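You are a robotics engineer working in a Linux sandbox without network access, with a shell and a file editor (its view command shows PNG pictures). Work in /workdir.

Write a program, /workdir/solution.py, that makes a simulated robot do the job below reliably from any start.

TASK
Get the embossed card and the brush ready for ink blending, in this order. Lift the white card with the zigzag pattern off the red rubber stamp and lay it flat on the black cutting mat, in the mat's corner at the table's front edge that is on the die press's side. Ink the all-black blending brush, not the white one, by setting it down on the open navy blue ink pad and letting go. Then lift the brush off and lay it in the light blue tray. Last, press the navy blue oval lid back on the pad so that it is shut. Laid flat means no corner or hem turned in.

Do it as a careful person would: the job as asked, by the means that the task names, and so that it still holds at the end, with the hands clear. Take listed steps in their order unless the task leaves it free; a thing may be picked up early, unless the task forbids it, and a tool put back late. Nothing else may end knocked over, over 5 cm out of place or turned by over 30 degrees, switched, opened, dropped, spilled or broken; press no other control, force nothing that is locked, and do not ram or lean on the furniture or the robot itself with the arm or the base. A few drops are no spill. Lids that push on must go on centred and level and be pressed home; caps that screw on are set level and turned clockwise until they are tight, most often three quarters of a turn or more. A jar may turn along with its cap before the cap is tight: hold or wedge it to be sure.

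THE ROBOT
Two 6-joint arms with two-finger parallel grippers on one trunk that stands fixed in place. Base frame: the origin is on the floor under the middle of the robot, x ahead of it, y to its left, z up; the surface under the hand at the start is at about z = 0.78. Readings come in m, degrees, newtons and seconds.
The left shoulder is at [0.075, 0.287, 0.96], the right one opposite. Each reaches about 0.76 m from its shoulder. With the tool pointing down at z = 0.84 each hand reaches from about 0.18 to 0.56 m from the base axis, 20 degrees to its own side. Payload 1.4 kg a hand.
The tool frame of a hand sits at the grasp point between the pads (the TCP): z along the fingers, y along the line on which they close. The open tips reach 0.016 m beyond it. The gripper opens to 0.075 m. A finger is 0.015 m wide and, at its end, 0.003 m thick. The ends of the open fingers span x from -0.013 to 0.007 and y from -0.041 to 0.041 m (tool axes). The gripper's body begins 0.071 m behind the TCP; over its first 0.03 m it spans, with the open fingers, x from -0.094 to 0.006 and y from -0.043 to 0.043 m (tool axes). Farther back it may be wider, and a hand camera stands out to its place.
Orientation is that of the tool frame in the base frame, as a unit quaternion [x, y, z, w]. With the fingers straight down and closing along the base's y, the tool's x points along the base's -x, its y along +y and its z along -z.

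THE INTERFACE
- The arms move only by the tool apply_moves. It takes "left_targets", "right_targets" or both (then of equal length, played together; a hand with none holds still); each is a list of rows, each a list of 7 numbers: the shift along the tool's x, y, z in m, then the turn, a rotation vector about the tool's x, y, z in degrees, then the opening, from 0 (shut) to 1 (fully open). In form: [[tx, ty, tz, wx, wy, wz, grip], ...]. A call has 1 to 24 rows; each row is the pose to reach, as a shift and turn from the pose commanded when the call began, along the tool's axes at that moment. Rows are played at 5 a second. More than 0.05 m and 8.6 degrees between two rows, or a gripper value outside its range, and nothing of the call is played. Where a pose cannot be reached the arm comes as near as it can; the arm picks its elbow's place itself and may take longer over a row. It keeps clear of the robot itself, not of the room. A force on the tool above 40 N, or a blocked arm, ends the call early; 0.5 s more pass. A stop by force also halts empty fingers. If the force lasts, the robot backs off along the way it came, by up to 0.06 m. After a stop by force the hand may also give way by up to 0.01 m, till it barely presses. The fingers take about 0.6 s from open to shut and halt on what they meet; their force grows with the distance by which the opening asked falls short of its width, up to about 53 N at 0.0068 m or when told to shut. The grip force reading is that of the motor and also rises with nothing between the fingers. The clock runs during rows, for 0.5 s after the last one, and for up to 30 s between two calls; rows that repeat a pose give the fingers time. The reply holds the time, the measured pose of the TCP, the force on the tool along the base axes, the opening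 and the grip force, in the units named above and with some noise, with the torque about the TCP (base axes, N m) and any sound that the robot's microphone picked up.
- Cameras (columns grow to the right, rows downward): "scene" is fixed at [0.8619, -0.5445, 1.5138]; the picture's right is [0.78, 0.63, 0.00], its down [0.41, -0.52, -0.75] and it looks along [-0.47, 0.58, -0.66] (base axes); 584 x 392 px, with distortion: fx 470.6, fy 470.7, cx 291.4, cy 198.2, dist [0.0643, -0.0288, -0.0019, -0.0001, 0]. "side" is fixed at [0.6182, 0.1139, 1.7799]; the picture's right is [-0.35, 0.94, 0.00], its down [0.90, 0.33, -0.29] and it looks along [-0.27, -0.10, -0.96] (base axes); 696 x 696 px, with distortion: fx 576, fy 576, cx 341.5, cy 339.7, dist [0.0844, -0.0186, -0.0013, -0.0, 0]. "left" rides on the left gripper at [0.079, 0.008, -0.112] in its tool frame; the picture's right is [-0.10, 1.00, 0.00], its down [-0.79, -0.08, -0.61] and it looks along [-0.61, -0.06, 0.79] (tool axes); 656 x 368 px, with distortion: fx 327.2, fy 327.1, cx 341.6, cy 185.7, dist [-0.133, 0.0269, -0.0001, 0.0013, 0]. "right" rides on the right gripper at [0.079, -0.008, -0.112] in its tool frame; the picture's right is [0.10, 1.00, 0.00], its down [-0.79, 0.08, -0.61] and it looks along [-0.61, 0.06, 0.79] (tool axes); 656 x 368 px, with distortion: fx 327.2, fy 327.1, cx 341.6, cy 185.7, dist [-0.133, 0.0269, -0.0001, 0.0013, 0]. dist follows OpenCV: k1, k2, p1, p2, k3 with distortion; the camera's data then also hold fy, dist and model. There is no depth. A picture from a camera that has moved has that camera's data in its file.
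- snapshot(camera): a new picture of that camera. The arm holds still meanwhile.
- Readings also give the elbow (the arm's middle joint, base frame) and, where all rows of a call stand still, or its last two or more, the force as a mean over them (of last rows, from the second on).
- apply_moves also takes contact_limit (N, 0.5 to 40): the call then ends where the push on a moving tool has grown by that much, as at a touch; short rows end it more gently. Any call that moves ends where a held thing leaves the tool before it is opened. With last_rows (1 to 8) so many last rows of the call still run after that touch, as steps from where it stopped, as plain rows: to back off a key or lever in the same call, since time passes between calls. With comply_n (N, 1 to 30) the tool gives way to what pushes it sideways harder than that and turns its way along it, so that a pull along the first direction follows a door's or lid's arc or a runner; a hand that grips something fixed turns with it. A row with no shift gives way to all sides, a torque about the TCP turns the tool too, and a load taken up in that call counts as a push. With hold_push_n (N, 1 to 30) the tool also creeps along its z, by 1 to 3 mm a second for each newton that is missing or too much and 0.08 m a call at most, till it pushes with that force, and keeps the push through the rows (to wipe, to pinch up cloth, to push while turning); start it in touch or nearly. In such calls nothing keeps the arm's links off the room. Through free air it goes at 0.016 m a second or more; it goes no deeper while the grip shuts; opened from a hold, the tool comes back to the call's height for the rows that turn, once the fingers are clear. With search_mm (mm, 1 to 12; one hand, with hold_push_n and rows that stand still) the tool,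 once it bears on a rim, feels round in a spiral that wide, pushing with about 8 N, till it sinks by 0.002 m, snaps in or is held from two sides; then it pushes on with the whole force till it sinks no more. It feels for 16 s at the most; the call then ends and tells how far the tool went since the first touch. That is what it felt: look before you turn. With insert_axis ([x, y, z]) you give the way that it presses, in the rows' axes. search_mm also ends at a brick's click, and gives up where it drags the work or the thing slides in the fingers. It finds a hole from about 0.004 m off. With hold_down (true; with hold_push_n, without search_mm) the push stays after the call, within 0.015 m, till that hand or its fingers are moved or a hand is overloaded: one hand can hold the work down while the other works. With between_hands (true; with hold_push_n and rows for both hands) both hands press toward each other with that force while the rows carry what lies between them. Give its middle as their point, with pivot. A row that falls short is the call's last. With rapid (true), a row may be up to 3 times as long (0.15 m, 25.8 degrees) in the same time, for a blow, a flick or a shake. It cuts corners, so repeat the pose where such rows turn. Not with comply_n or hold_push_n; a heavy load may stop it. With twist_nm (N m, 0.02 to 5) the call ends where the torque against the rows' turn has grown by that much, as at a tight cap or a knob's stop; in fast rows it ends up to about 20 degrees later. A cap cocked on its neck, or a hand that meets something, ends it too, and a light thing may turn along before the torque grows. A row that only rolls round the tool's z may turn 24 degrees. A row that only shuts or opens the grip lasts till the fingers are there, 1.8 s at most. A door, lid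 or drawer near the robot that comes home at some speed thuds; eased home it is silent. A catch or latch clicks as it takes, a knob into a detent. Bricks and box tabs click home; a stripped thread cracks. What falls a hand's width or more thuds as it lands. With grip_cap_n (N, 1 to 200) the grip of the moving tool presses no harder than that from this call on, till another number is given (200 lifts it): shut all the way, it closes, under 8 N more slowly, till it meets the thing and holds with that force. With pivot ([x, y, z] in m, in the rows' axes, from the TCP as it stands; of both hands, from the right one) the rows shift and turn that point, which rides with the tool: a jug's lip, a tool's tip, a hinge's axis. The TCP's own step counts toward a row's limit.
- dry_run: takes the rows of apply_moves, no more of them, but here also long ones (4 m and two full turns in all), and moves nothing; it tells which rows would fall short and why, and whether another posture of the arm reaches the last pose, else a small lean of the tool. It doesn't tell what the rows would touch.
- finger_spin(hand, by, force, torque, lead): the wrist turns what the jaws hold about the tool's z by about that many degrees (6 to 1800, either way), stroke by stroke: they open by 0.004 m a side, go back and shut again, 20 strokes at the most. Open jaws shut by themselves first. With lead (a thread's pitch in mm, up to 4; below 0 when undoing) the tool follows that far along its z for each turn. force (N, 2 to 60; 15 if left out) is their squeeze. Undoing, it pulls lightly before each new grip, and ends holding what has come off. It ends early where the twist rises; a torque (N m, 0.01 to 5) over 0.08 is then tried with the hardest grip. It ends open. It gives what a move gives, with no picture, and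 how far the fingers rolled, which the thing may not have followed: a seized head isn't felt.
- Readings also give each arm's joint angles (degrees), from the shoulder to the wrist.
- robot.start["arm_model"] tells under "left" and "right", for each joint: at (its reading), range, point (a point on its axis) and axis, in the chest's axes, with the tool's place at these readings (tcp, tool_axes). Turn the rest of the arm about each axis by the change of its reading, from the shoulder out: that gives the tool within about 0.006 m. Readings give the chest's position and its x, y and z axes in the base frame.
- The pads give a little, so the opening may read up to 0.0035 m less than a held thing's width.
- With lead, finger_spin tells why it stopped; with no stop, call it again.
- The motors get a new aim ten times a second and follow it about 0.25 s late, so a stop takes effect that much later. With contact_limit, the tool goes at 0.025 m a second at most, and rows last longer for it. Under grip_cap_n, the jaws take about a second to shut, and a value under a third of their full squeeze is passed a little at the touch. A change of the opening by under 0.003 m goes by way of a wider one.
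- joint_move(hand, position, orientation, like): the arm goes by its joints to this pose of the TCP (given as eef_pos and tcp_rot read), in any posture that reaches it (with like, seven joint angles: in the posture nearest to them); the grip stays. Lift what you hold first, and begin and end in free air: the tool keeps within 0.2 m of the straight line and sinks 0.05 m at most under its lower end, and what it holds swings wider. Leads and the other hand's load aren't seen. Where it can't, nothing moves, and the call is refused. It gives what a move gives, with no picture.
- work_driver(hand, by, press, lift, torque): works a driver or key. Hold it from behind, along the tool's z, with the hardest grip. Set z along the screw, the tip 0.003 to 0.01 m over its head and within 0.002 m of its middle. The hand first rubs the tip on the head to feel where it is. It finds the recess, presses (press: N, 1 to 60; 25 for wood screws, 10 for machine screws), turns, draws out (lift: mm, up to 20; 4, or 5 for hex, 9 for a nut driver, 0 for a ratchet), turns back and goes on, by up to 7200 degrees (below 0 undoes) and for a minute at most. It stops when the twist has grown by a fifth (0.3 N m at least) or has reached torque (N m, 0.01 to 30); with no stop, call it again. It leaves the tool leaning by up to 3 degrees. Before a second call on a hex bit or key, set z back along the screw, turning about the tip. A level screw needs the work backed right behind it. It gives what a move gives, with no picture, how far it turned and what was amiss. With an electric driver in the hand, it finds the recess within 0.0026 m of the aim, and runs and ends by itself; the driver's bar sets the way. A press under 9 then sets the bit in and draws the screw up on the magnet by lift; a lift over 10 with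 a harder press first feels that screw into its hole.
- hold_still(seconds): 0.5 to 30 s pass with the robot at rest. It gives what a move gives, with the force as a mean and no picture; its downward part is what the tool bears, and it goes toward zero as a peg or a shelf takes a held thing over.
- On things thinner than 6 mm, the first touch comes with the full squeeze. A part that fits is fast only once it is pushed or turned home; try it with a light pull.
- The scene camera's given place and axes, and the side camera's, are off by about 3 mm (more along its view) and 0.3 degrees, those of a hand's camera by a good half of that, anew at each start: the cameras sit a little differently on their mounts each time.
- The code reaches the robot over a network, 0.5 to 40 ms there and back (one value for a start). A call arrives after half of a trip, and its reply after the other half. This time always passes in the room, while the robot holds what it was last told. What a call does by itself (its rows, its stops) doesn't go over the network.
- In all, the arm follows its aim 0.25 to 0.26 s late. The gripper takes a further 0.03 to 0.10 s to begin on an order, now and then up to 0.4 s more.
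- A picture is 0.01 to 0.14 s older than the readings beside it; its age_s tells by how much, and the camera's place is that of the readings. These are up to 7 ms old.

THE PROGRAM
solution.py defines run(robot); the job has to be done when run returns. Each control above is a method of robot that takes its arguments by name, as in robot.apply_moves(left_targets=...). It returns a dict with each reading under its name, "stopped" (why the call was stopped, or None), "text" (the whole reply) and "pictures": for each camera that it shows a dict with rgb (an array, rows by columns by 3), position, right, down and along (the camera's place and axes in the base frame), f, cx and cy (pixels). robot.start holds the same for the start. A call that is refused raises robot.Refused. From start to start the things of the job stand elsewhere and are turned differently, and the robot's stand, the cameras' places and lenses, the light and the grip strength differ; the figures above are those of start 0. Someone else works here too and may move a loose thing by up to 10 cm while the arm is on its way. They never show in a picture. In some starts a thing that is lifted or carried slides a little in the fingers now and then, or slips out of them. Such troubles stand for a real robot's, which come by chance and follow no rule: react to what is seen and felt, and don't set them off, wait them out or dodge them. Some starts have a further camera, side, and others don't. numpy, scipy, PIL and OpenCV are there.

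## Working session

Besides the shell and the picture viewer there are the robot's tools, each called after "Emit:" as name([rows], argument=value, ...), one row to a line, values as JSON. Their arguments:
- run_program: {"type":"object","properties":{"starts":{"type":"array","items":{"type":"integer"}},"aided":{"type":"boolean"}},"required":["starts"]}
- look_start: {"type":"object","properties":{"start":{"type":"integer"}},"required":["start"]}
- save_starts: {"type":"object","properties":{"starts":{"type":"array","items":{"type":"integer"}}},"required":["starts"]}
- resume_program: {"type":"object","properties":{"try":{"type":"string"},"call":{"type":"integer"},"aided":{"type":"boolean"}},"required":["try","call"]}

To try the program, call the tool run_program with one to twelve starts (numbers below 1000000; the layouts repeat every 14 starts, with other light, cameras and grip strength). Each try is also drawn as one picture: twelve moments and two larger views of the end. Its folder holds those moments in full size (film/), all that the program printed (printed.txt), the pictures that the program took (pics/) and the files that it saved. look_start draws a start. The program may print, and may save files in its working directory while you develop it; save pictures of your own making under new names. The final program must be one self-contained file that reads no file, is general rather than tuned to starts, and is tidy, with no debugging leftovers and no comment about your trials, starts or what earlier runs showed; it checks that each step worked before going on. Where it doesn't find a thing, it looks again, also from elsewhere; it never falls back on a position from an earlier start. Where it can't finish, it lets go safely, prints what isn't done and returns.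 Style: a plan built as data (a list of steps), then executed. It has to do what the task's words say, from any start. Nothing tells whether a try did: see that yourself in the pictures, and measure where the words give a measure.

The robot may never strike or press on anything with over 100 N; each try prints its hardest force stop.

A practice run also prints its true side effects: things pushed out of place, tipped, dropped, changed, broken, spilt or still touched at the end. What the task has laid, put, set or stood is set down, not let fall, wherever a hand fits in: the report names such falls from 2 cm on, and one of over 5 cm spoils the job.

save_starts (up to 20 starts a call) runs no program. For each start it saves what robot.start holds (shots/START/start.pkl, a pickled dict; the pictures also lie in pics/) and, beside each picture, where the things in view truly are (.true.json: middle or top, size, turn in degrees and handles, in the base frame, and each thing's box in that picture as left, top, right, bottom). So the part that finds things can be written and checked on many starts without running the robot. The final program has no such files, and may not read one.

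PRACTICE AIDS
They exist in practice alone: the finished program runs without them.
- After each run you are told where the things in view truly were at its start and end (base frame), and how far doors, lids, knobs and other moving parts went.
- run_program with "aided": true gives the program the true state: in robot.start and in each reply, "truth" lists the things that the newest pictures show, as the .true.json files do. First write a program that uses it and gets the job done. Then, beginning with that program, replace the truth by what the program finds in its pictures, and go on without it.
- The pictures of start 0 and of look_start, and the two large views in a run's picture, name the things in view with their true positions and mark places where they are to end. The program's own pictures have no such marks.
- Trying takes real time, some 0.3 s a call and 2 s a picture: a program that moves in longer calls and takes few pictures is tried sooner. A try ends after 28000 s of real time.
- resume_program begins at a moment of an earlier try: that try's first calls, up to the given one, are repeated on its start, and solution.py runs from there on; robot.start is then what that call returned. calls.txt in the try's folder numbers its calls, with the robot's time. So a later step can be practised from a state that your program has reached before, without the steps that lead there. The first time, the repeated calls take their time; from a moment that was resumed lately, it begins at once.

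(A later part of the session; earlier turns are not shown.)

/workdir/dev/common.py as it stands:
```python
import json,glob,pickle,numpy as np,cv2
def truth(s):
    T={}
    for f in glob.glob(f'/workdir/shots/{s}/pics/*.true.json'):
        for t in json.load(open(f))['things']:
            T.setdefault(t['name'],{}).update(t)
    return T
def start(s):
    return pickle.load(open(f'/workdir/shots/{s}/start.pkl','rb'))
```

View /workdir/dev/sd.png

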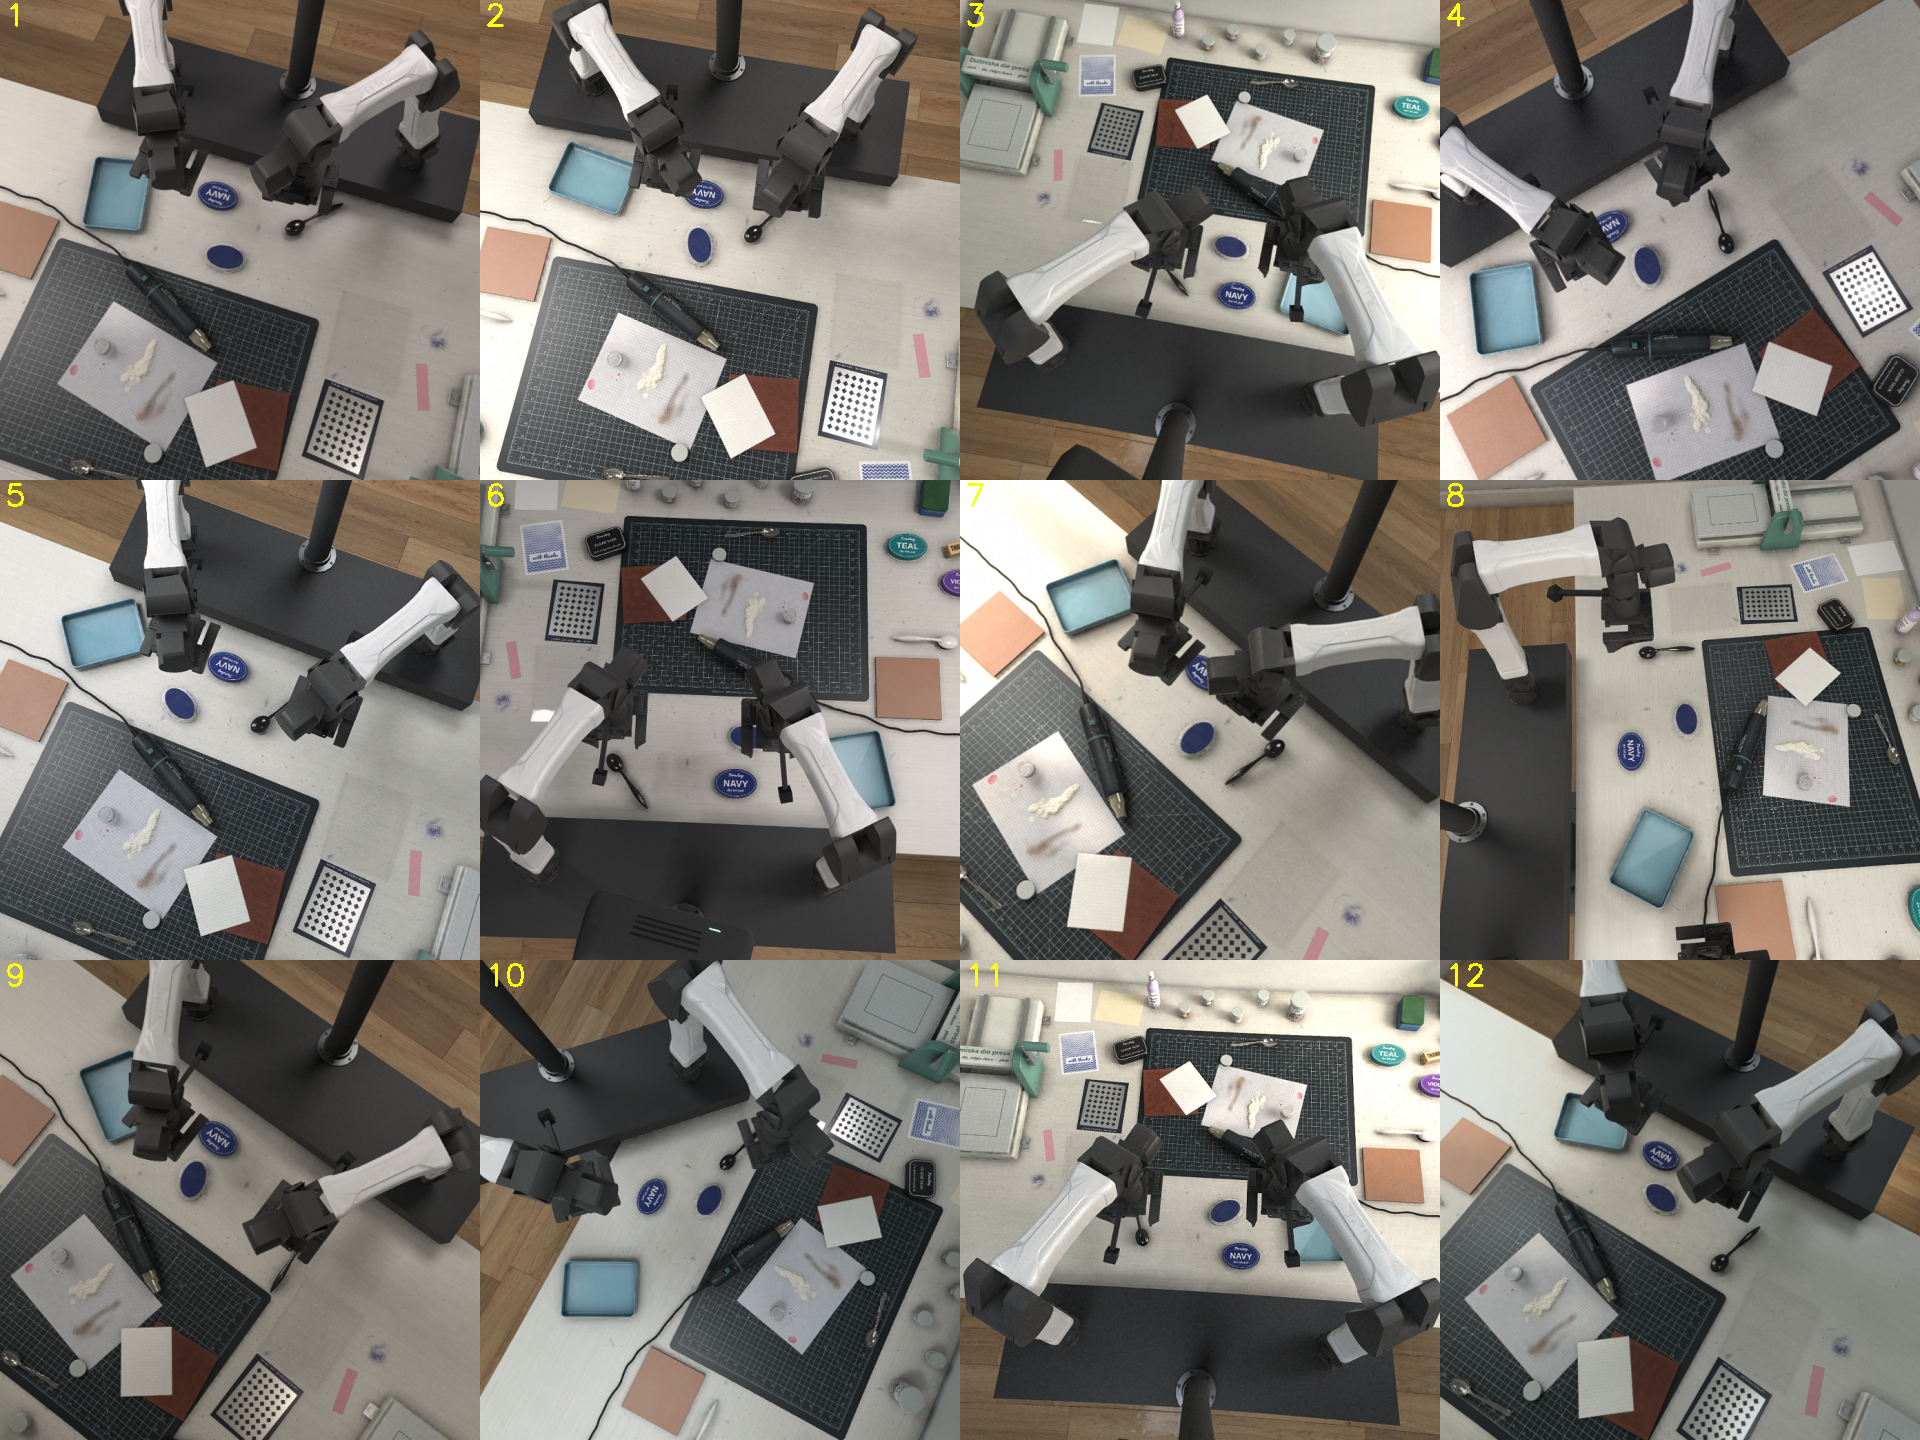

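View /workdir/dev/hd.png

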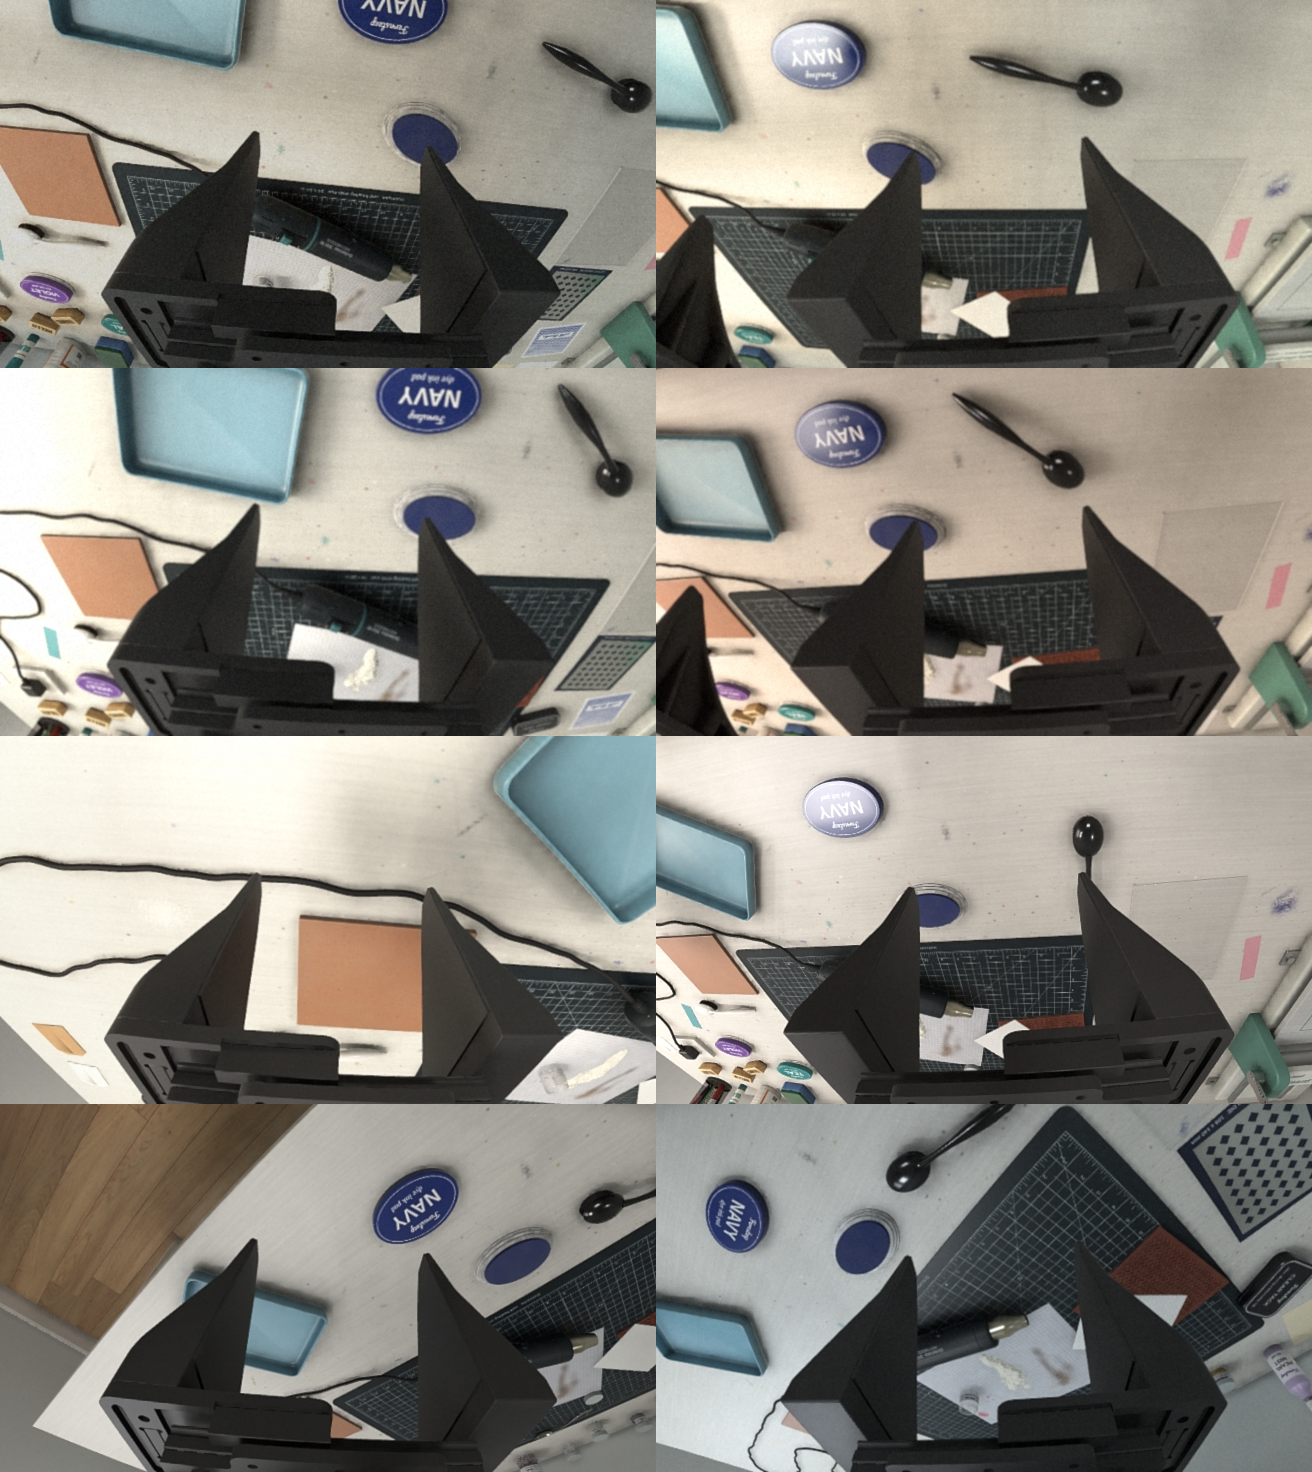

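```bash
cd /workdir/dev; cat > kin.py <<'EOF'
import numpy as np
from scipy.spatial.transform import Rotation as Rot
J=[0,1,3,4,5,6]
def rot(v): return Rot.from_rotvec(v).as_matrix()
def pose(R,p):
    T=np.eye(4); T[:3,:3]=R; T[:3,3]=p; return T
class Kin:
    def __init__(s,start,side):
        m=start['arm_model'][side]
        C=np.array(start['chest axes']).T; c=np.array(start['chest position'])
        s.at=np.radians(np.array(m['at'])[J]); ax=np.array(m['axis'])[J]@C.T
        s.ax=ax/np.linalg.norm(ax,axis=1)[:,None]; s.pt=np.array(m['point'])[J]@C.T+c
        s.lim=np.radians(np.array(m['range'])[J])
        s.T0=pose(Rot.from_matrix(C@np.array(m['tool_axes']).T).as_matrix(),C@np.array(m['tcp'])+c)
    def fk(s,q,full=False):
        T=np.eye(4); A=[];P=[]
        for a,p,d in zip(s.ax,s.pt,q-s.at):
            A.append(T[:3,:3]@a);P.append(T[:3,:3]@p+T[:3,3])
            R=rot(a*d); T=T@pose(R,p-R@p)
        T=T@s.T0
        return (T,np.array(A),np.array(P)) if full else T
    def ik(s,G,q=None):
        q=s.at.copy() if q is None else q.copy()
        for i in range(60):
            T,A,P=s.fk(q,True)
            e=np.r_[G[:3,3]-T[:3,3],0.2*Rot.from_matrix(G[:3,:3]@T[:3,:3].T).as_rotvec()]
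            if np.linalg.norm(e)<1e-4: break
            Jm=np.vstack([np.cross(A,T[:3,3]-P).T,0.2*A.T])
            d=np.linalg.solve(Jm.T@Jm+1e-5*np.eye(6),Jm.T@e)
            d*=min(1,0.4/np.abs(d).max())
            q=np.clip(q+d,s.lim[:,0],s.lim[:,1])
        return q,np.linalg.norm(e)
DOWN=np.diag([-1.,1,-1])
EOF
python3 -c "
from common import *; from kin import *
np.set_printoptions(precision=4,suppress=True,linewidth=160)
for s in (0,8):
  for side in ('left','right'):
    k=Kin(start(s),side)
    T,A,P=k.fk(np.radians([0,0,90,0,90,0]),True); print(s,side); print(T[:3]);print(np.hstack([A,P]))
k=Kin(start(0),'left')
for z in (0.79,0.85,0.92,1.0):
  for r in (0.12,0.15,0.2,0.3,0.4,0.45,0.5,0.52,0.54):
    q,e=k.ik(pose(DOWN,[0.06+r,0.3,z])); print(z,r,np.degrees(q).round(0),round(e,4))
"

```

```text
0 left
[[ 0.      0.0001  1.      0.5653]
 [ 0.      1.     -0.0001  0.2999]
 [-1.      0.      0.      1.2402]]
[[ 0.      0.     -1.      0.0601  0.3     0.9193]
 [ 0.0001  1.      0.      0.0801  0.3     0.9602]
 [ 0.0001  1.     -0.      0.0801  0.3     1.2242]
 [ 0.0001  1.      0.      0.3251  0.2999  1.2842]
 [-0.      0.      1.      0.399   0.2999  1.3236]
 [-1.      0.0001 -0.0001  0.4344  0.2999  1.2842]]
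0 right
[[-0.0001  0.0001  1.      0.5653]
 [-0.      1.     -0.0001 -0.3001]
 [-1.     -0.     -0.0001  1.2402]]
[[ 0.      0.      1.      0.0599 -0.3     0.9193]
 [ 0.0001  1.      0.      0.0799 -0.3     0.9602]
 [ 0.0001  1.     -0.      0.08   -0.3     1.2242]
 [ 0.0001  1.      0.      0.3249 -0.3001  1.2842]
 [-0.      0.     -1.      0.3989 -0.3001  1.3237]
 [ 1.     -0.0001 -0.0001  0.4342 -0.3001  1.2842]]
8 left
[[-0.     -0.      1.      0.5652]
 [ 0.0001  1.      0.      0.2998]
 [-1.      0.0001 -0.      1.2399]]
[[ 0.      0.     -1.      0.0598  0.2998  0.919 ]
 [-0.      1.      0.      0.0798  0.2998  0.9599]
 [-0.      1.      0.      0.0798  0.2998  1.2239]
 [-0.      1.     -0.      0.3248  0.2998  1.2839]
 [ 0.      0.      1.      0.3989  0.2998  1.3234]
 [-1.     -0.      0.      0.4341  0.2998  1.2839]]
8 right
[[ 0.      0.      1.      0.565 ]
 [ 0.0001  1.     -0.     -0.3002]
 [-1.      0.0001  0.      1.2399]]
[[ 0.      0.      1.      0.0598 -0.3002  0.919 ]
 [ 0.0001  1.      0.      0.0798 -0.3002  0.9599]
 [ 0.0001  1.     -0.      0.0797 -0.3001  1.2239]
 [ 0.0001  1.     -0.      0.3247 -0.3002  1.2839]
 [ 0.     -0.     -1.      0.3987 -0.3002  1.3234]
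 [ 1.     -0.      0.      0.434  -0.3002  1.2839]]
0.79 0.12 [ -0.  -4. 158.  26.  90.  -0.] 0.0
0.79 0.15 [ -0.   3. 151.  26.  90.  -0.] 0.0001
0.79 0.2 [ -0.  12. 140.  28.  90.  -0.] 0.0
0.79 0.3 [ -0.  29. 114.  37.  90.  -0.] 0.0
0.79 0.4 [-0. 48. 81. 51. 90. -0.] 0.0
0.79 0.45 [-0. 60. 58. 62. 90. -0.] 0.0
0.79 0.5 [-0. 88.  2. 88. 90. -0.] 0.0126
0.79 0.52 [-0. 71. 36. 70. 90. -0.] 0.0266
0.79 0.54 [-0. 73. 33. 72. 90. -0.] 0.0496
0.85 0.12 [ -0. -17. 150.  47.  90.  -0.] 0.0
0.85 0.15 [ -0.  -9. 144.  45.  90.  -0.] 0.0
0.85 0.2 [ -0.   2. 134.  44.  90.  -0.] 0.0
0.85 0.3 [ -0.  22. 109.  49.  90.  -0.] 0.0
0.85 0.4 [-0. 43. 75. 62. 90. -0.] 0.0
0.85 0.45 [-0. 57. 49. 73. 90. -0.] 0.0
0.85 0.5 [-0. 68. 30. 78. 90. -0.] 0.0216
0.85 0.52 [-0. 70. 27. 78. 90. -0.] 0.0307
0.85 0.54 [-0. 71. 25. 77. 90. -0.] 0.0447
0.92 0.12 [ -0. -23. 137.  67.  90.  -0.] 0.0
0.92 0.15 [ -0. -16. 132.  64.  90.  -0.] 0.0
0.92 0.2 [ -0.  -4. 123.  62.  90.  -0.] 0.0
0.92 0.3 [-0. 17. 99. 64. 90. -0.] 0.0
0.92 0.4 [-0. 41. 63. 76. 90. -0.] 0.0
0.92 0.45 [-0. 64. 20. 88. 90. -0.] 0.0443
0.92 0.5 [-0. 63. 25. 80. 90. -0.] 0.0608
0.92 0.52 [-0. 64. 25. 79. 90. -0.] 0.0566
0.92 0.54 [-0. 64. 25. 78. 90. -0.] 0.0604
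1.0 0.12 [  0. -24. 119.  85.  90.   0.] 0.0001
1.0 0.15 [ -0. -17. 114.  82.  90.  -0.] 0.0
1.0 0.2 [ -0.  -6. 106.  80.  90.  -0.] 0.0
1.0 0.3 [-0. 16. 82. 82. 90. -0.] 0.0
1.0 0.4 [-0. 50. 25. 88. 90. -0.] 0.0924
1.0 0.45 [-0. 52. 25. 83. 90. -0.] 0.118
1.0 0.5 [-0. 61. 12. 88. 90. -0.] 0.0706
1.0 0.52 [-0. 63. 11. 88. 90. -0.] 0.0765
1.0 0.54 [-0. 64. 10. 88. 90. -0.] 0.0858
```

```bash
cd /workdir/dev; cat > base.py <<'EOF'
import pickle
def Rz(a): return rot([0,0,np.radians(a)])
def Ry(a): return rot([0,np.radians(a),0])
def Rx(a): return rot([np.radians(a),0,0])
LOG=[]
class Arm:
    def __init__(s,robot,side):
        s.r=robot;s.side=side;s.kin=Kin(robot.start,side);s.last=robot.start;s.cmd=s.read();s.grip=1.0
    def read(s): return pose(Rot.from_quat(s.last[s.side+'_tcp_rot']).as_matrix(),s.last[s.side+'_eef_pos'])
    def row(s,T,g):
        D=np.linalg.inv(s.cmd)@T
        return [*map(float,D[:3,3]),*map(float,np.degrees(Rot.from_matrix(D[:3,:3]).as_rotvec())),float(g)]
    def move(s,G,g=None,step=0.03,turn=7,hold=1,**kw):
        g=s.grip if g is None else g; s.grip=g
        A=s.cmd; w=Rot.from_matrix(G[:3,:3]@A[:3,:3].T).as_rotvec(); d=G[:3,3]-A[:3,3]
        n=max(1,int(np.ceil(max(np.linalg.norm(d)/step,np.degrees(np.linalg.norm(w))/turn))))
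        P=[pose(rot(w*t)@A[:3,:3],A[:3,3]+d*t) for t in np.arange(1,n+1)/n]+[G]*hold
        for i in range(0,len(P),24):
            s.last=s.r.apply_moves(**{s.side+'_targets':[s.row(T,g) for T in P[i:i+24]]},**kw)
            s.cmd=P[i:i+24][-1]
            if s.last['stopped']:
                print('STOP',s.last['text']); s.cmd=s.read(); break
        T=s.read()
        print(s.side,'t',s.last['time_s'],'p',T[:3,3].round(4),'err',((T[:3,3]-G[:3,3])*1000).round(1),np.degrees(Rot.from_matrix(T[:3,:3]@G[:3,:3].T).as_rotvec()).round(1),'F',s.last[s.side+'_contact_force'],'w',s.last[s.side+'_width'],list(s.last['pictures']))
        return s.last
    def snap(s,cam=None):
        r=s.r.snapshot(camera=cam or s.side); LOG.append((s.side,{k:v for k,v in s.last.items() if k!='pictures'},r)); return r
EOF
cat > e1.py <<'EOF'
def run(robot):
    L,R=Arm(robot,'left'),Arm(robot,'right')
    L.move(pose(Rz(30)@DOWN,[0.25,0.45,0.98])); print(L.last['text']); print(list(L.last))
    R.move(pose(Rz(-30)@DOWN,[0.25,-0.45,0.98]))
    r=L.snap('scene');L.snap('side'); print(r['text'],list(r))
    for A,sg in ((L,1),(R,-1)):
        for x,y,z,yaw,pit,roll in [(0.35,0.2,0.97,0,0,0),(0.45,0.15,0.92,0,0,0),(0.45,0.15,0.85,0,0,0),(0.45,0.1,0.88,50,0,0),(0.45,0.1,0.88,-60,0,0),(0.42,0.1,0.88,-120,0,0),(0.35,0,0.9,-30,0,0),(0.26,-0.1,0.9,0,0,0),(0.26,-0.1,0.83,0,0,0),(0.39,-0.036,0.84,0,0,0),(0.287,0.129,0.84,-14,0,0),(0.5,0.12,0.95,0,20,0),(0.62,0.1,0.92,-10,35,0),(0.66,0.06,0.87,-10,45,0),(0.62,0.08,0.89,-10,50,80),(0.62,0.08,0.89,-10,50,0),(0.62,0.08,0.89,-10,50,-80),(0.45,0.15,0.95,0,10,0)]:
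            if sg<0: y=-0.1-(y+0.1)*0.8; z=max(z,0.88 if x>0.4 else 0)
            A.move(pose(Rz(sg*yaw)@Ry(-pit)@DOWN@Rz(roll),[x,y,z])); A.snap()
        A.move(pose(Rz(sg*30)@DOWN,[0.25,sg*0.45,0.98]))
    pickle.dump((robot.start,LOG),open('log.pkl','wb'))
EOF
cat kin.py base.py e1.py > ../solution.py
```

```text
(no output)
```

Emit:
run_program(starts=[0], aided=true)

```text
start 0: the program ran to its end; ended at 96 s after 78 calls; force stops 0; side effects: none; picture: runs/002_start0/film.png
truly, at the start (base frame, m): zigzag card middle [0.742, 0.069, 0.789], its own corners [[0.654, 0.069, 0.789], [0.72, -0.016, 0.788], [0.831, 0.07, 0.789], [0.764, 0.155, 0.789]], 100% lying open; near left corner of the cutting mat top [0.555, 0.105, 0.782], turned -90.0 degrees; blending brush middle [0.287, 0.129, 0.792], turned 76.0 degrees; ink pad middle [0.389, -0.036, 0.787], turned -116.0 degrees; powder tray top [0.257, -0.319, 0.783], turned -98.0 degrees; ink pad lid middle [0.26, -0.1, 0.786], turned -90.0 degrees; heat tool switch middle [0.517, -0.178, 0.838], slid to 0.0 (shut 0.0, open 0.01); powder tray middle [0.257, -0.319, 0.791], turned -98.0 degrees; heat tool middle [0.546, -0.122, 0.808], turned 62.0 degrees; heat tool stand middle [0.543, -0.129, 0.793], turned to -0.0 degrees (shut 0.0, open 80.0); clear press plate middle [0.485, 0.318, 0.781], turned -88.0 degrees; opal powder jar middle [0.675, -0.218, 0.799], turned -152.0 degrees
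truly, at the end (base frame, m): zigzag card middle [0.742, 0.069, 0.789], its own corners [[0.654, 0.069, 0.789], [0.72, -0.016, 0.788], [0.831, 0.07, 0.789], [0.764, 0.155, 0.789]], 100% lying open; near left corner of the cutting mat top [0.555, 0.105, 0.782], turned -90.0 degrees; blending brush middle [0.287, 0.129, 0.792], turned 76.0 degrees; ink pad middle [0.412, 0.018, 0.787], turned -115.0 degrees; powder tray top [0.257, -0.319, 0.783], turned -98.0 degrees; powder tray middle [0.257, -0.319, 0.791], turned -98.0 degrees; heatproof tile middle [0.508, -0.505, 0.783], turned -90.0 degrees; clear press plate middle [0.485, 0.318, 0.781], turned -88.0 degrees; card offcut middle [0.54, 0.448, 0.78], its own corners [[0.491, 0.448, 0.78], [0.497, 0.425, 0.78], [0.589, 0.448, 0.78], [0.583, 0.471, 0.78]], 100% lying open; heat tool cord middle [0.495, -0.691, 0.785]; ink pad lid middle [0.26, -0.1, 0.786], turned -90.0 degrees; heat tool switch middle [0.517, -0.178, 0.838], slid to 0.0 (shut 0.0, open 0.01); press bed middle [0.605, 0.62, 0.825], slid to 0.0 (shut 0.0, open 0.27); blending brush middle [0.629, -0.548, 0.792], turned -94.0 degrees
truly, parts that move: heat tool switch slides from 0 (shut) to 10 (open) mm: 0 at the start, 0 to 0 on the way, 0 at the end; heat tool stand turns from 0 (shut) to 80 (open) degrees: -0 at the start, -0 to -0 on the way, -0 at the end; press bed slides from 0 (shut) to 270 (open) mm: 0 at the start, 0 to 0 on the way, 0 at the end
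[]
left t 42.5 p [0.6189 0.0783 0.8815] err [-1.1 -1.7 -8.5] [ 0.5  0.6 -0.3] F [2.2, -2.1, -0.6] w 0.075 []
left t 45.6 p [0.6186 0.0781 0.8811] err [-1.4 -1.9 -8.9] [ 0.5  0.6 -0.4] F [-1.7, 0.0, -2.0] w 0.075 []
left t 48.7 p [0.4495 0.1515 0.9485] err [-0.5  1.5 -1.5] [-0.4  0.1  0.5] F [-2.5, 0.5, -1.5] w 0.075 []
left t 52.0 p [0.2485 0.4499 0.9802] err [-1.5 -0.1  0.2] [ 0.1 -0.1 -0.1] F [-1.0, -1.6, -1.0] w 0.075 []
right t 53.7 p [ 0.3489 -0.3362  0.9717] err [-1.1  3.8  1.7] [ 0.1 -0.1 -0.3] F [-3.3, -0.8, -0.1] w 0.075 []
right t 55.3 p [ 0.4494 -0.3001  0.922 ] err [-0.6 -0.1  2. ] [ 0.2 -0.2  0. ] F [-5.1, -1.2, -0.9] w 0.075 []
right t 56.4 p [ 0.4517 -0.3006  0.8859] err [ 1.7 -0.6  5.9] [ 0.3 -0.6  0. ] F [0.1, 0.0, 0.7] w 0.075 []
right t 58.7 p [ 0.4504 -0.2614  0.8763] err [ 0.4 -1.4 -3.7] [-0.1  0.7  0.1] F [5.2, -0.5, -1.1] w 0.075 []
right t 62.6 p [ 0.4495 -0.261   0.8756] err [-0.5 -1.  -4.4] [-0.2  0.8 -0.7] F [4.9, 0.2, -0.5] w 0.075 []
right t 65.2 p [ 0.4194 -0.2606  0.8768] err [-0.6 -0.6 -3.2] [-0.   0.4 -0.3] F [4.5, 0.6, -0.4] w 0.075 []
right t 68.5 p [ 0.3496 -0.1813  0.8989] err [-0.4 -1.3 -1.1] [-0.   0.6  0.1] F [-0.1, -0.6, -0.2] w 0.075 []
right t 70.2 p [ 0.2625 -0.0998  0.9006] err [2.5 0.2 0.6] [-0.3  0.5  0.2] F [3.4, 2.1, 0.6] w 0.075 []
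right t 71.5 p [ 0.2623 -0.0985  0.8358] err [2.3 1.5 5.8] [ 0.5 -0.3  0.2] F [-0.4, -1.1, 1.1] w 0.075 []
right t 73.2 p [ 0.3878 -0.149   0.8435] err [-2.2  2.2  3.5] [-0.1 -0.3  0. ] F [-4.3, -0.7, 0.5] w 0.075 []
right t 75.2 p [ 0.2869 -0.2831  0.8389] err [-0.1  0.1 -1.1] [-0.4  0.5 -0.3] F [2.9, 1.1, -0.1] w 0.075 []
right t 77.5 p [ 0.4979 -0.2743  0.9505] err [-2.1  1.7  0.5] [ 0.  -0.4  0.5] F [-6.5, 0.4, -2.0] w 0.075 []
right t 79.4 p [ 0.6182 -0.2597  0.925 ] err [-1.8  0.3  5. ] [-0.  -0.1 -0.4] F [3.2, 0.5, 1.0] w 0.075 []
right t 80.7 p [ 0.6599 -0.2284  0.8878] err [-0.1 -0.4  7.8] [-0.1 -0.6  0.2] F [-1.5, -0.5, 1.2] w 0.075 []
right t 83.8 p [ 0.6191 -0.2424  0.8825] err [-0.9  1.6 -7.5] [-0.4  0.9  0. ] F [5.4, 0.3, -1.1] w 0.075 []
right t 87.0 p [ 0.6179 -0.246   0.8866] err [-2.1 -2.  -3.4] [ 0.   0.6 -0.3] F [-1.2, 0.0, -1.3] w 0.075 []
right t 90.1 p [ 0.6187 -0.2459  0.8826] err [-1.3 -1.9 -7.4] [ 0.   1.2 -0.4] F [4.6, 1.0, -0.2] w 0.075 []
right t 93.6 p [ 0.4477 -0.2999  0.9444] err [-2.3  0.1 -5.6] [-0.5  1.2  0.4] F [0.0, 0.3, -2.4] w 0.075 []
right t 96.1 p [ 0.2532 -0.4497  0.9802] err [3.2 0.3 0.2] [ 0.2  0.3 -0.3] F [3.1, -1.6, -1.1] w 0.075 []
```

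```bash
cd /workdir; ls runs/002_start0 runs/002_start0/pics | head -30; head -60 runs/002_start0/printed.txt | cut -c1-400; head -5 runs/002_start0/calls.txt | cut -c1-300; cd dev; python3 -c "
from common import *
st,L=pickle.load(open('../runs/002_start0/log.pkl','rb'))
ims=[cv2.resize(r['pictures']['left']['rgb'],(492,276),interpolation=cv2.INTER_AREA) for s,l,r in L if 'left' in r['pictures']][:16]
cv2.imwrite('t.png',np.vstack([np.hstack(ims[i:i+4]) for i in (0,4,8,12)])[...,::-1])
"
```

```text
runs/002_start0:
calls.txt
film
film.png
log.pkl
pics
printed.txt
solution.py

runs/002_start0/pics:
000_left.json
000_left.png
000_right.json
000_right.png
000_scene.json
000_scene.png
000_side.json
000_side.png
004_scene.json
004_scene.png
005_side.json
005_side.png
007_left.json
007_left.png
009_left.json
009_left.png
012_left.json
012_left.png
014_left.json
014_left.png
left t 3.4 p [0.249  0.4479 0.979 ] err [-1.  -2.1 -1. ] [-0.   0.5  0. ] F [-2.1, -3.0, -2.6] w 0.075 []
time_s: 3.4
left_eef_pos: [0.249, 0.4479, 0.979]
left_tcp_rot: [-0.259, 0.966, 0.001, -0.004]
left_contact_force: [-2.1, -3.0, -2.6]
left_torque: [0.0, 0.01, 0.01]
left_width: 0.075
left_finger_force: 0.1
left_joint angles: [-36.7, 2.9, 0.0, 102.0, 75.6, 90.2, -6.7]
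left_elbow: [0.0872, 0.32, 1.224]
right_eef_pos: [0.3031, -0.1372, 0.993]
right_tcp_rot: [-0.002, 1.0, 0.004, -0.001]
right_contact_force: [-0.5, -0.2, -0.9]
right_torque: [0.02, 0.0, 0.01]
right_width: 0.075
right_finger_force: 0.2
right_joint angles: [29.4, 12.6, 0.0, 87.6, 79.7, 89.6, 29.2]
right_elbow: [0.1281, -0.2621, 1.2178]
left joints allow a turn about the tool's z of: [110.0, -130.0]
chest position: [0.0, 0.0, 0.9602]
chest axes: [[1.0, 0.0, 0.0], [0.0, 1.0, 0.0], [0.0, 0.0, 1.0]]
['stopped', 'text', 'time_s', 'left_eef_pos', 'left_tcp_rot', 'left_contact_force', 'left_torque', 'left_width', 'left_finger_force', 'left_joint angles', 'left_elbow', 'right_eef_pos', 'right_tcp_rot', 'right_contact_force', 'right_torque', 'right_width', 'right_finger_force', 'right_joint angles', 'right_elbow', "left joints allow a turn about the tool's z of", 'chest position', 'chest axes', 't
right t 6.3 p [ 0.2468 -0.4492  0.9798] err [-3.2  0.8 -0.2] [-0.1  0.3 -0.1] F [-1.2, 0.1, -0.5] w 0.075 []
taken ['stopped', 'text', 'taken', 'truth', 'pictures']
left t 8.8 p [0.3478 0.2001 0.971 ] err [-2.2  0.1  1. ] [-0.6 -0.2 -0.2] F [-4.2, 2.2, -1.9] w 0.075 []
left t 10.5 p [0.4499 0.1527 0.9232] err [-0.1  2.7  3.2] [-0.6 -0.3 -0.2] F [-6.5, 2.7, -1.7] w 0.075 []
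left t 11.9 p [0.4522 0.1516 0.8569] err [2.2 1.6 6.9] [-0.7 -0.8 -0.2] F [0.1, 0.5, 2.2] w 0.075 []
left t 14.2 p [0.4509 0.1013 0.8759] err [ 0.9  1.3 -4.1] [0.1 0.2 0.2] F [4.2, -1.4, -0.2] w 0.075 []
left t 18.1 p [0.4493 0.1017 0.8742] err [-0.7  1.7 -5.8] [0.3 0.6 0.8] F [5.1, -3.2, 0.9] w 0.075 []
left t 20.6 p [0.4212 0.1023 0.877 ] err [ 1.2  2.3 -3. ] [0.3 0.6 0.6] F [4.7, -2.0, -0.9] w 0.075 []
left t 23.9 p [3.518e-01 4.000e-04 9.029e-01] err [1.8 0.4 2.9] [-0.6 -0.2  0.1] F [3.6, -2.8, 0.3] w 0.075 []
left t 25.7 p [ 0.2603 -0.0996  0.9031] err [0.3 0.4 3.1] [-0.7 -0.3  0. ] F [-3.2, 6.0, -1.2] w 0.075 []
left t 27.0 p [ 0.2614 -0.1031  0.8382] err [ 1.4 -3.1  8.2] [-1.  -0.5  0. ] F [0.6, 0.3, 2.0] w 0.075 []
left t 28.7 p [ 0.3884 -0.0367  0.8428] err [-1.6 -0.7  2.8] [-0.3 -0.3  0.3] F [-4.9, 3.7, -0.6] w 0.075 []
left t 30.8 p [0.2854 0.1292 0.8374] err [-1.6  0.2 -2.6] [ 0.3  0.2 -0. ] F [3.0, -2.2, -0.3] w 0.075 []
left t 33.2 p [0.4984 0.1192 0.953 ] err [-1.6 -0.8  3. ] [-0.4 -0.1 -0.4] F [-8.2, 4.0, -2.9] w 0.075 []
left t 34.9 p [0.6172 0.0973 0.9264] err [-2.8 -2.7  6.4] [-0.2 -0.4  0.1] F [-9.8, 2.4, -0.4] w 0.075 []
left t 36.2 p [0.6584 0.0622 0.8753] err [-1.6  2.2  5.3] [-0.4  0.  -0.2] F [-8.1, 3.7, -1.2] w 0.075 []
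left t 39.3 p [0.6209 0.0827 0.8817] err [ 0.9  2.7 -8.3] [0.1 0.7 0.4] F [5.7, -2.3, -0.1] w 0.075 []
left t 42.5 p [0.6189 0.0783 0.8815] err [-1.1 -1.7 -8.5] [ 0.5  0.6 -0.3] F [2.2, -2.1, -0.6] w 0.075 []
left t 45.6 p [0.6186 0.0781 0.8811] err [-1.4 -1.9 -8.9] [ 0.5  0.6 -0.4] F [-1.7, 0.0, -2.0] w 0.075 []
left t 48.7 p [0.4495 0.1515 0.9485] err [-0.5  1.5 -1.5] [-0.4  0.1  0.5] F [-2.5, 0.5, -1.5] w 0.075 []
left t 52.0 p [0.2485 0.4499 0.9802] err [-1.5 -0.1  0.2] [ 0.1 -0.1 -0.1] F [-1.0, -1.6, -1.0] w 0.075 []
right t 53.7 p [ 0.3489 -0.3362  0.9717] err [-1.1  3.8  1.7] [ 0.1 -0.1 -0.3] F [-3.3, -0.8, -0.1] w 0.075 []
right t 55.3 p [ 0.4494 -0.3001  0.922 ] err [-0.6 -0.1  2. ] [ 0.2 -0.2  0. ] F [-5.1, -1.2, -0.9] w 0.075 []
right t 56.4 p [ 0.4517 -0.3006  0.8859] err [ 1.7 -0.6  5.9] [ 0.3 -0.6  0. ] F [0.1, 0.0, 0.7] w 0.075 []
right t 58.7 p [ 0.4504 -0.2614  0.8763] err [ 0.4 -1.4 -3.7] [-0.1  0.7  0.1] F [5.2, -0.5, -1.1] w 0.075 []
right t 62.6 p [ 0.4495 -0.261   0.8756] err [-0.5 -1.  -4.4] [-0.2  0.8 -0.7] F [4.9, 0.2, -0.5] w 0.075 []
right t 65.2 p [ 0.4194 -0.2606  0.8768] err [-0.6 -0.6 -3.2] [-0.   0.4 -0.3] F [4.5, 0.6, -0.4] w 0.075 []
right t 68.5 p [ 0.3496 -0.1813  0.8989] err [-0.4 -1.3 -1.1] [-0.   0.6  0.1] F [-0.1, -0.6, -0.2] w 0.075 []
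right t 70.2 p [ 0.2625 -0.0998  0.9006] err [2.5 0.2 0.6] [-0.3  0.5  0.2] F [3.4, 2.1, 0.6] w 0.075 []
right t 71.5 p [ 0.2623 -0.0985  0.8358] err [2.3 1.5 5.8] [ 0.5 -0.3  0.2] F [-0.4, -1.1, 1.1] w 0.075 []
right t 73.2 p [ 0.3878 -0.149   0.8435] err [-2.2  2.2  3.5] [-0.1 -0.3  0. ] F [-4.3, -0.7, 0.5] w 0.075 []
right t 75.2 p [ 0.2869 -0.2831  0.8389] err [-0.1  0.1 -1.1] [-0.4  0.5 -0.3] F [2.9, 1.1, -0.1] w 0.075 []
right t 77.5 p [ 0.4979 -0.2743  0.9505] err [-2.1  1.7  0.5] [ 0.  -0.4  0.5] F [-6.5, 0.4, -2.0] w 0.075 []
right t 79.4 p [ 0.6182 -0.2597  0.925 ] err [-1.8  0.3  5. ] [-0.  -0.1 -0.4] F [3.2, 0.5, 1.0] w 0.075 []
right t 80.7 p [ 0.6599 -0.2284  0.8878] err [-0.1 -0.4  7.8] [-0.1 -0.6  0.2] F [-1.5, -0.5, 1.2] w 0.075 []
right t 83.8 p [ 0.6191 -0.2424  0.8825] err [-0.9  1.6 -7.5] [-0.4  0.9  0. ] F [5.4, 0.3, -1.1] w 0.075 []
right t 87.0 p [ 0.6179 -0.246   0.8866] err [-2.1 -2.  -3.4] [ 0.   0.6 -0.3] F [-1.2, 0.0, -1.3] w 0.075 []
right t 90.1 p [ 0.6187 -0.2459  0.8826] err [-1.3 -1.9 -7.4] [ 0.   1.2 -0.4] F [4.6, 1.0, -0.2] w 0.075 []
1 3.4 s apply_moves
2 6.3 s apply_moves
3 6.3 s snapshot
4 6.3 s snapshot
5 8.8 s apply_moves
```

View /workdir/dev/t.png

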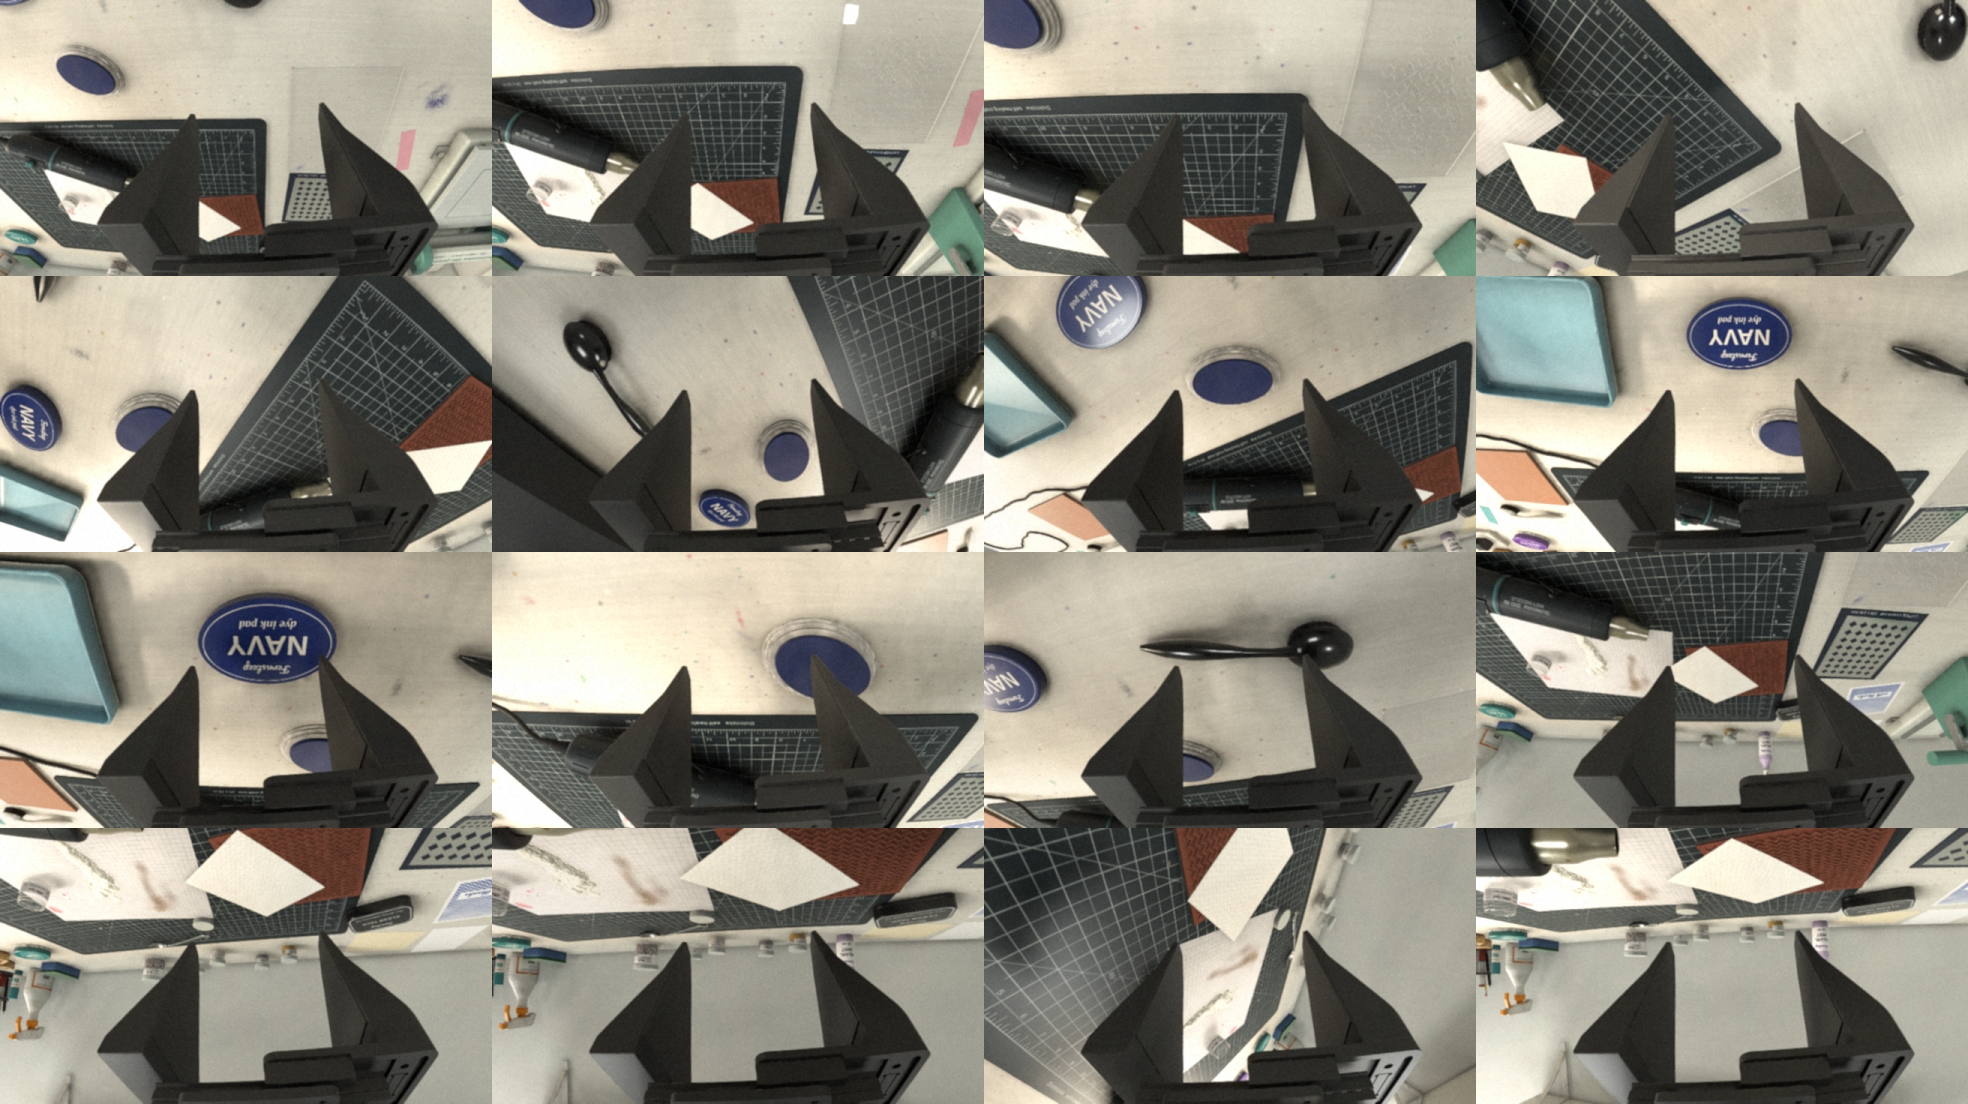

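```bash
cd /workdir/dev; cat > vis.py <<'EOF'
import numpy as np, cv2
from kin import *
class View:
    def __init__(s,p,T=None):
        s.p=p; s.rgb=p['rgb']; s.h,s.w=s.rgb.shape[:2]
        s.K=np.array([[p['f'],0,p['cx']],[0,p.get('fy',p['f']),p['cy']],[0,0,1.]]); s.dist=np.array(p.get('dist',np.zeros(5)),float)
        s.T=pose(Rot.from_matrix(np.array([p['right'],p['down'],p['along']]).T).as_matrix(),p['position']) if T is None else T
    def project(s,P):
        c=(np.asarray(P,float)-s.T[:3,3])@s.T[:3,:3]
        z=np.maximum(c[...,2],1e-3); x=c[...,0]/z; y=c[...,1]/z; r=np.minimum(x*x+y*y,2.5)
        k1,k2,p1,p2,k3=s.dist; g=1+r*(k1+r*(k2+r*k3))
        return np.stack([(x*g+2*p1*x*y+p2*(r+2*x*x))*s.K[0,0]+s.K[0,2],(y*g+2*p2*x*y+p1*(r+2*y*y))*s.K[1,1]+s.K[1,2]],-1)
    def rays(s,uv):
        n=cv2.undistortPointsIter(np.asarray(uv,float).reshape(-1,1,2),s.K,s.dist,None,None,(3,30,1e-8)).reshape(-1,2)
        return np.c_[n,np.ones(len(n))]
    def onplane(s,uv,z):
        d=s.rays(uv)@s.T[:3,:3].T
        return s.T[:3,3]+d*((z-s.T[2,3])/d[:,2])[:,None]
    def ortho(s,box,res,z,mask=None):
        x=np.arange(box[0],box[1],res);y=np.arange(box[2],box[3],res)
        P=np.stack([*np.meshgrid(x,y,indexing='ij'),np.full((len(x),len(y)),z)],-1)
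        uv=s.project(P).astype(np.float32)
        m=np.ones((s.h,s.w),np.uint8) if mask is None else mask.astype(np.uint8)
        return cv2.remap(s.rgb,uv,None,cv2.INTER_LINEAR,borderMode=cv2.BORDER_REPLICATE),cv2.remap(m,uv,None,cv2.INTER_NEAREST)>0,P
EOF
python3 -c "
from common import *; from vis import *
st,L=pickle.load(open('../runs/002_start0/log.pkl','rb'))
out=[]
for side in ('left','right'):
    E=[(l,r) for s,l,r in L if side in r['pictures']]
    m=np.mean([r['pictures'][side]['rgb'] for l,r in E],0)
    m=(255*np.clip(m/130,0,1)**0.8).astype(np.uint8); m=cv2.resize(m,None,fx=2,fy=2,interpolation=cv2.INTER_CUBIC)
    l,r=E[0]; T=pose(Rot.from_quat(l[side+'_tcp_rot']).as_matrix(),l[side+'_eef_pos']); v=View(r['pictures'][side]); v.T=np.linalg.inv(T)@v.T; print(v.T.round(4))
    for l,r in E[1:4]:
        T=pose(Rot.from_quat(l[side+'_tcp_rot']).as_matrix(),l[side+'_eef_pos']); D=np.linalg.inv(v.T)@np.linalg.inv(T)@View(r['pictures'][side]).T; 
        F=np.linalg.inv(T)@Kin(st,side).fk(np.radians(np.array(l[side+'_joint angles'])[J]))
        print((D[:3,3]*1000).round(2),np.degrees(Rot.from_matrix(D[:3,:3]).as_rotvec()).round(2),(F[:3,3]*1000).round(2),np.degrees(Rot.from_matrix(F[:3,:3]).as_rotvec()).round(2))
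    for y in (-0.0375,0.0375):
        for x in (0.007,0,-0.013,-0.03,-0.05,-0.07,-0.094):
            for z in (0.016,0,-0.02,-0.04,-0.071):
                u=v.project([x,y,z])*2+.5; cv2.circle(m,(int(u[0]),int(u[1])),2,(255,0,0) if x else (0,255,0),-1)
    out.append(m)
cv2.imwrite('t.png',np.vstack(out)[...,::-1])
"
```

```text
[[-0.0977 -0.7867 -0.6095  0.0792]
 [ 0.9952 -0.0784 -0.0583  0.0081]
 [-0.002  -0.6123  0.7906 -0.1119]
 [ 0.      0.      0.      1.    ]]
[-0.02  0.02 -0.31] [-0.06 -0.05 -0.1 ] [ 0.13  0.19 -0.11] [-0.03 -0.01 -0.02]
[-0.12  0.16 -0.16] [-0.02 -0.08 -0.12] [ 0.27 -0.28  0.08] [-0.02  0.07 -0.02]
[-0.06  0.61  0.1 ] [ 0.11 -0.03 -0.09] [ 0.52 -0.07  0.  ] [-0.1   0.13 -0.03]
[[ 0.0985 -0.7865 -0.6098  0.0792]
 [ 0.9951  0.0778  0.0603 -0.0082]
 [ 0.     -0.6127  0.7903 -0.1129]
 [ 0.      0.      0.      1.    ]]
[-0.01 -0.02  0.14] [ 0.03 -0.    0.08] [ 0.19  0.18 -0.23] [-0.08  0.03  0.01]
[0.39 0.23 0.34] [ 0.05 -0.12  0.04] [-0.09 -0.01 -0.07] [ 0.04 -0.02  0.1 ]
[0.11 0.31 0.69] [0.08 0.01 0.14] [-0.33 -0.49  0.37] [-0.01  0.08  0.1 ]
```

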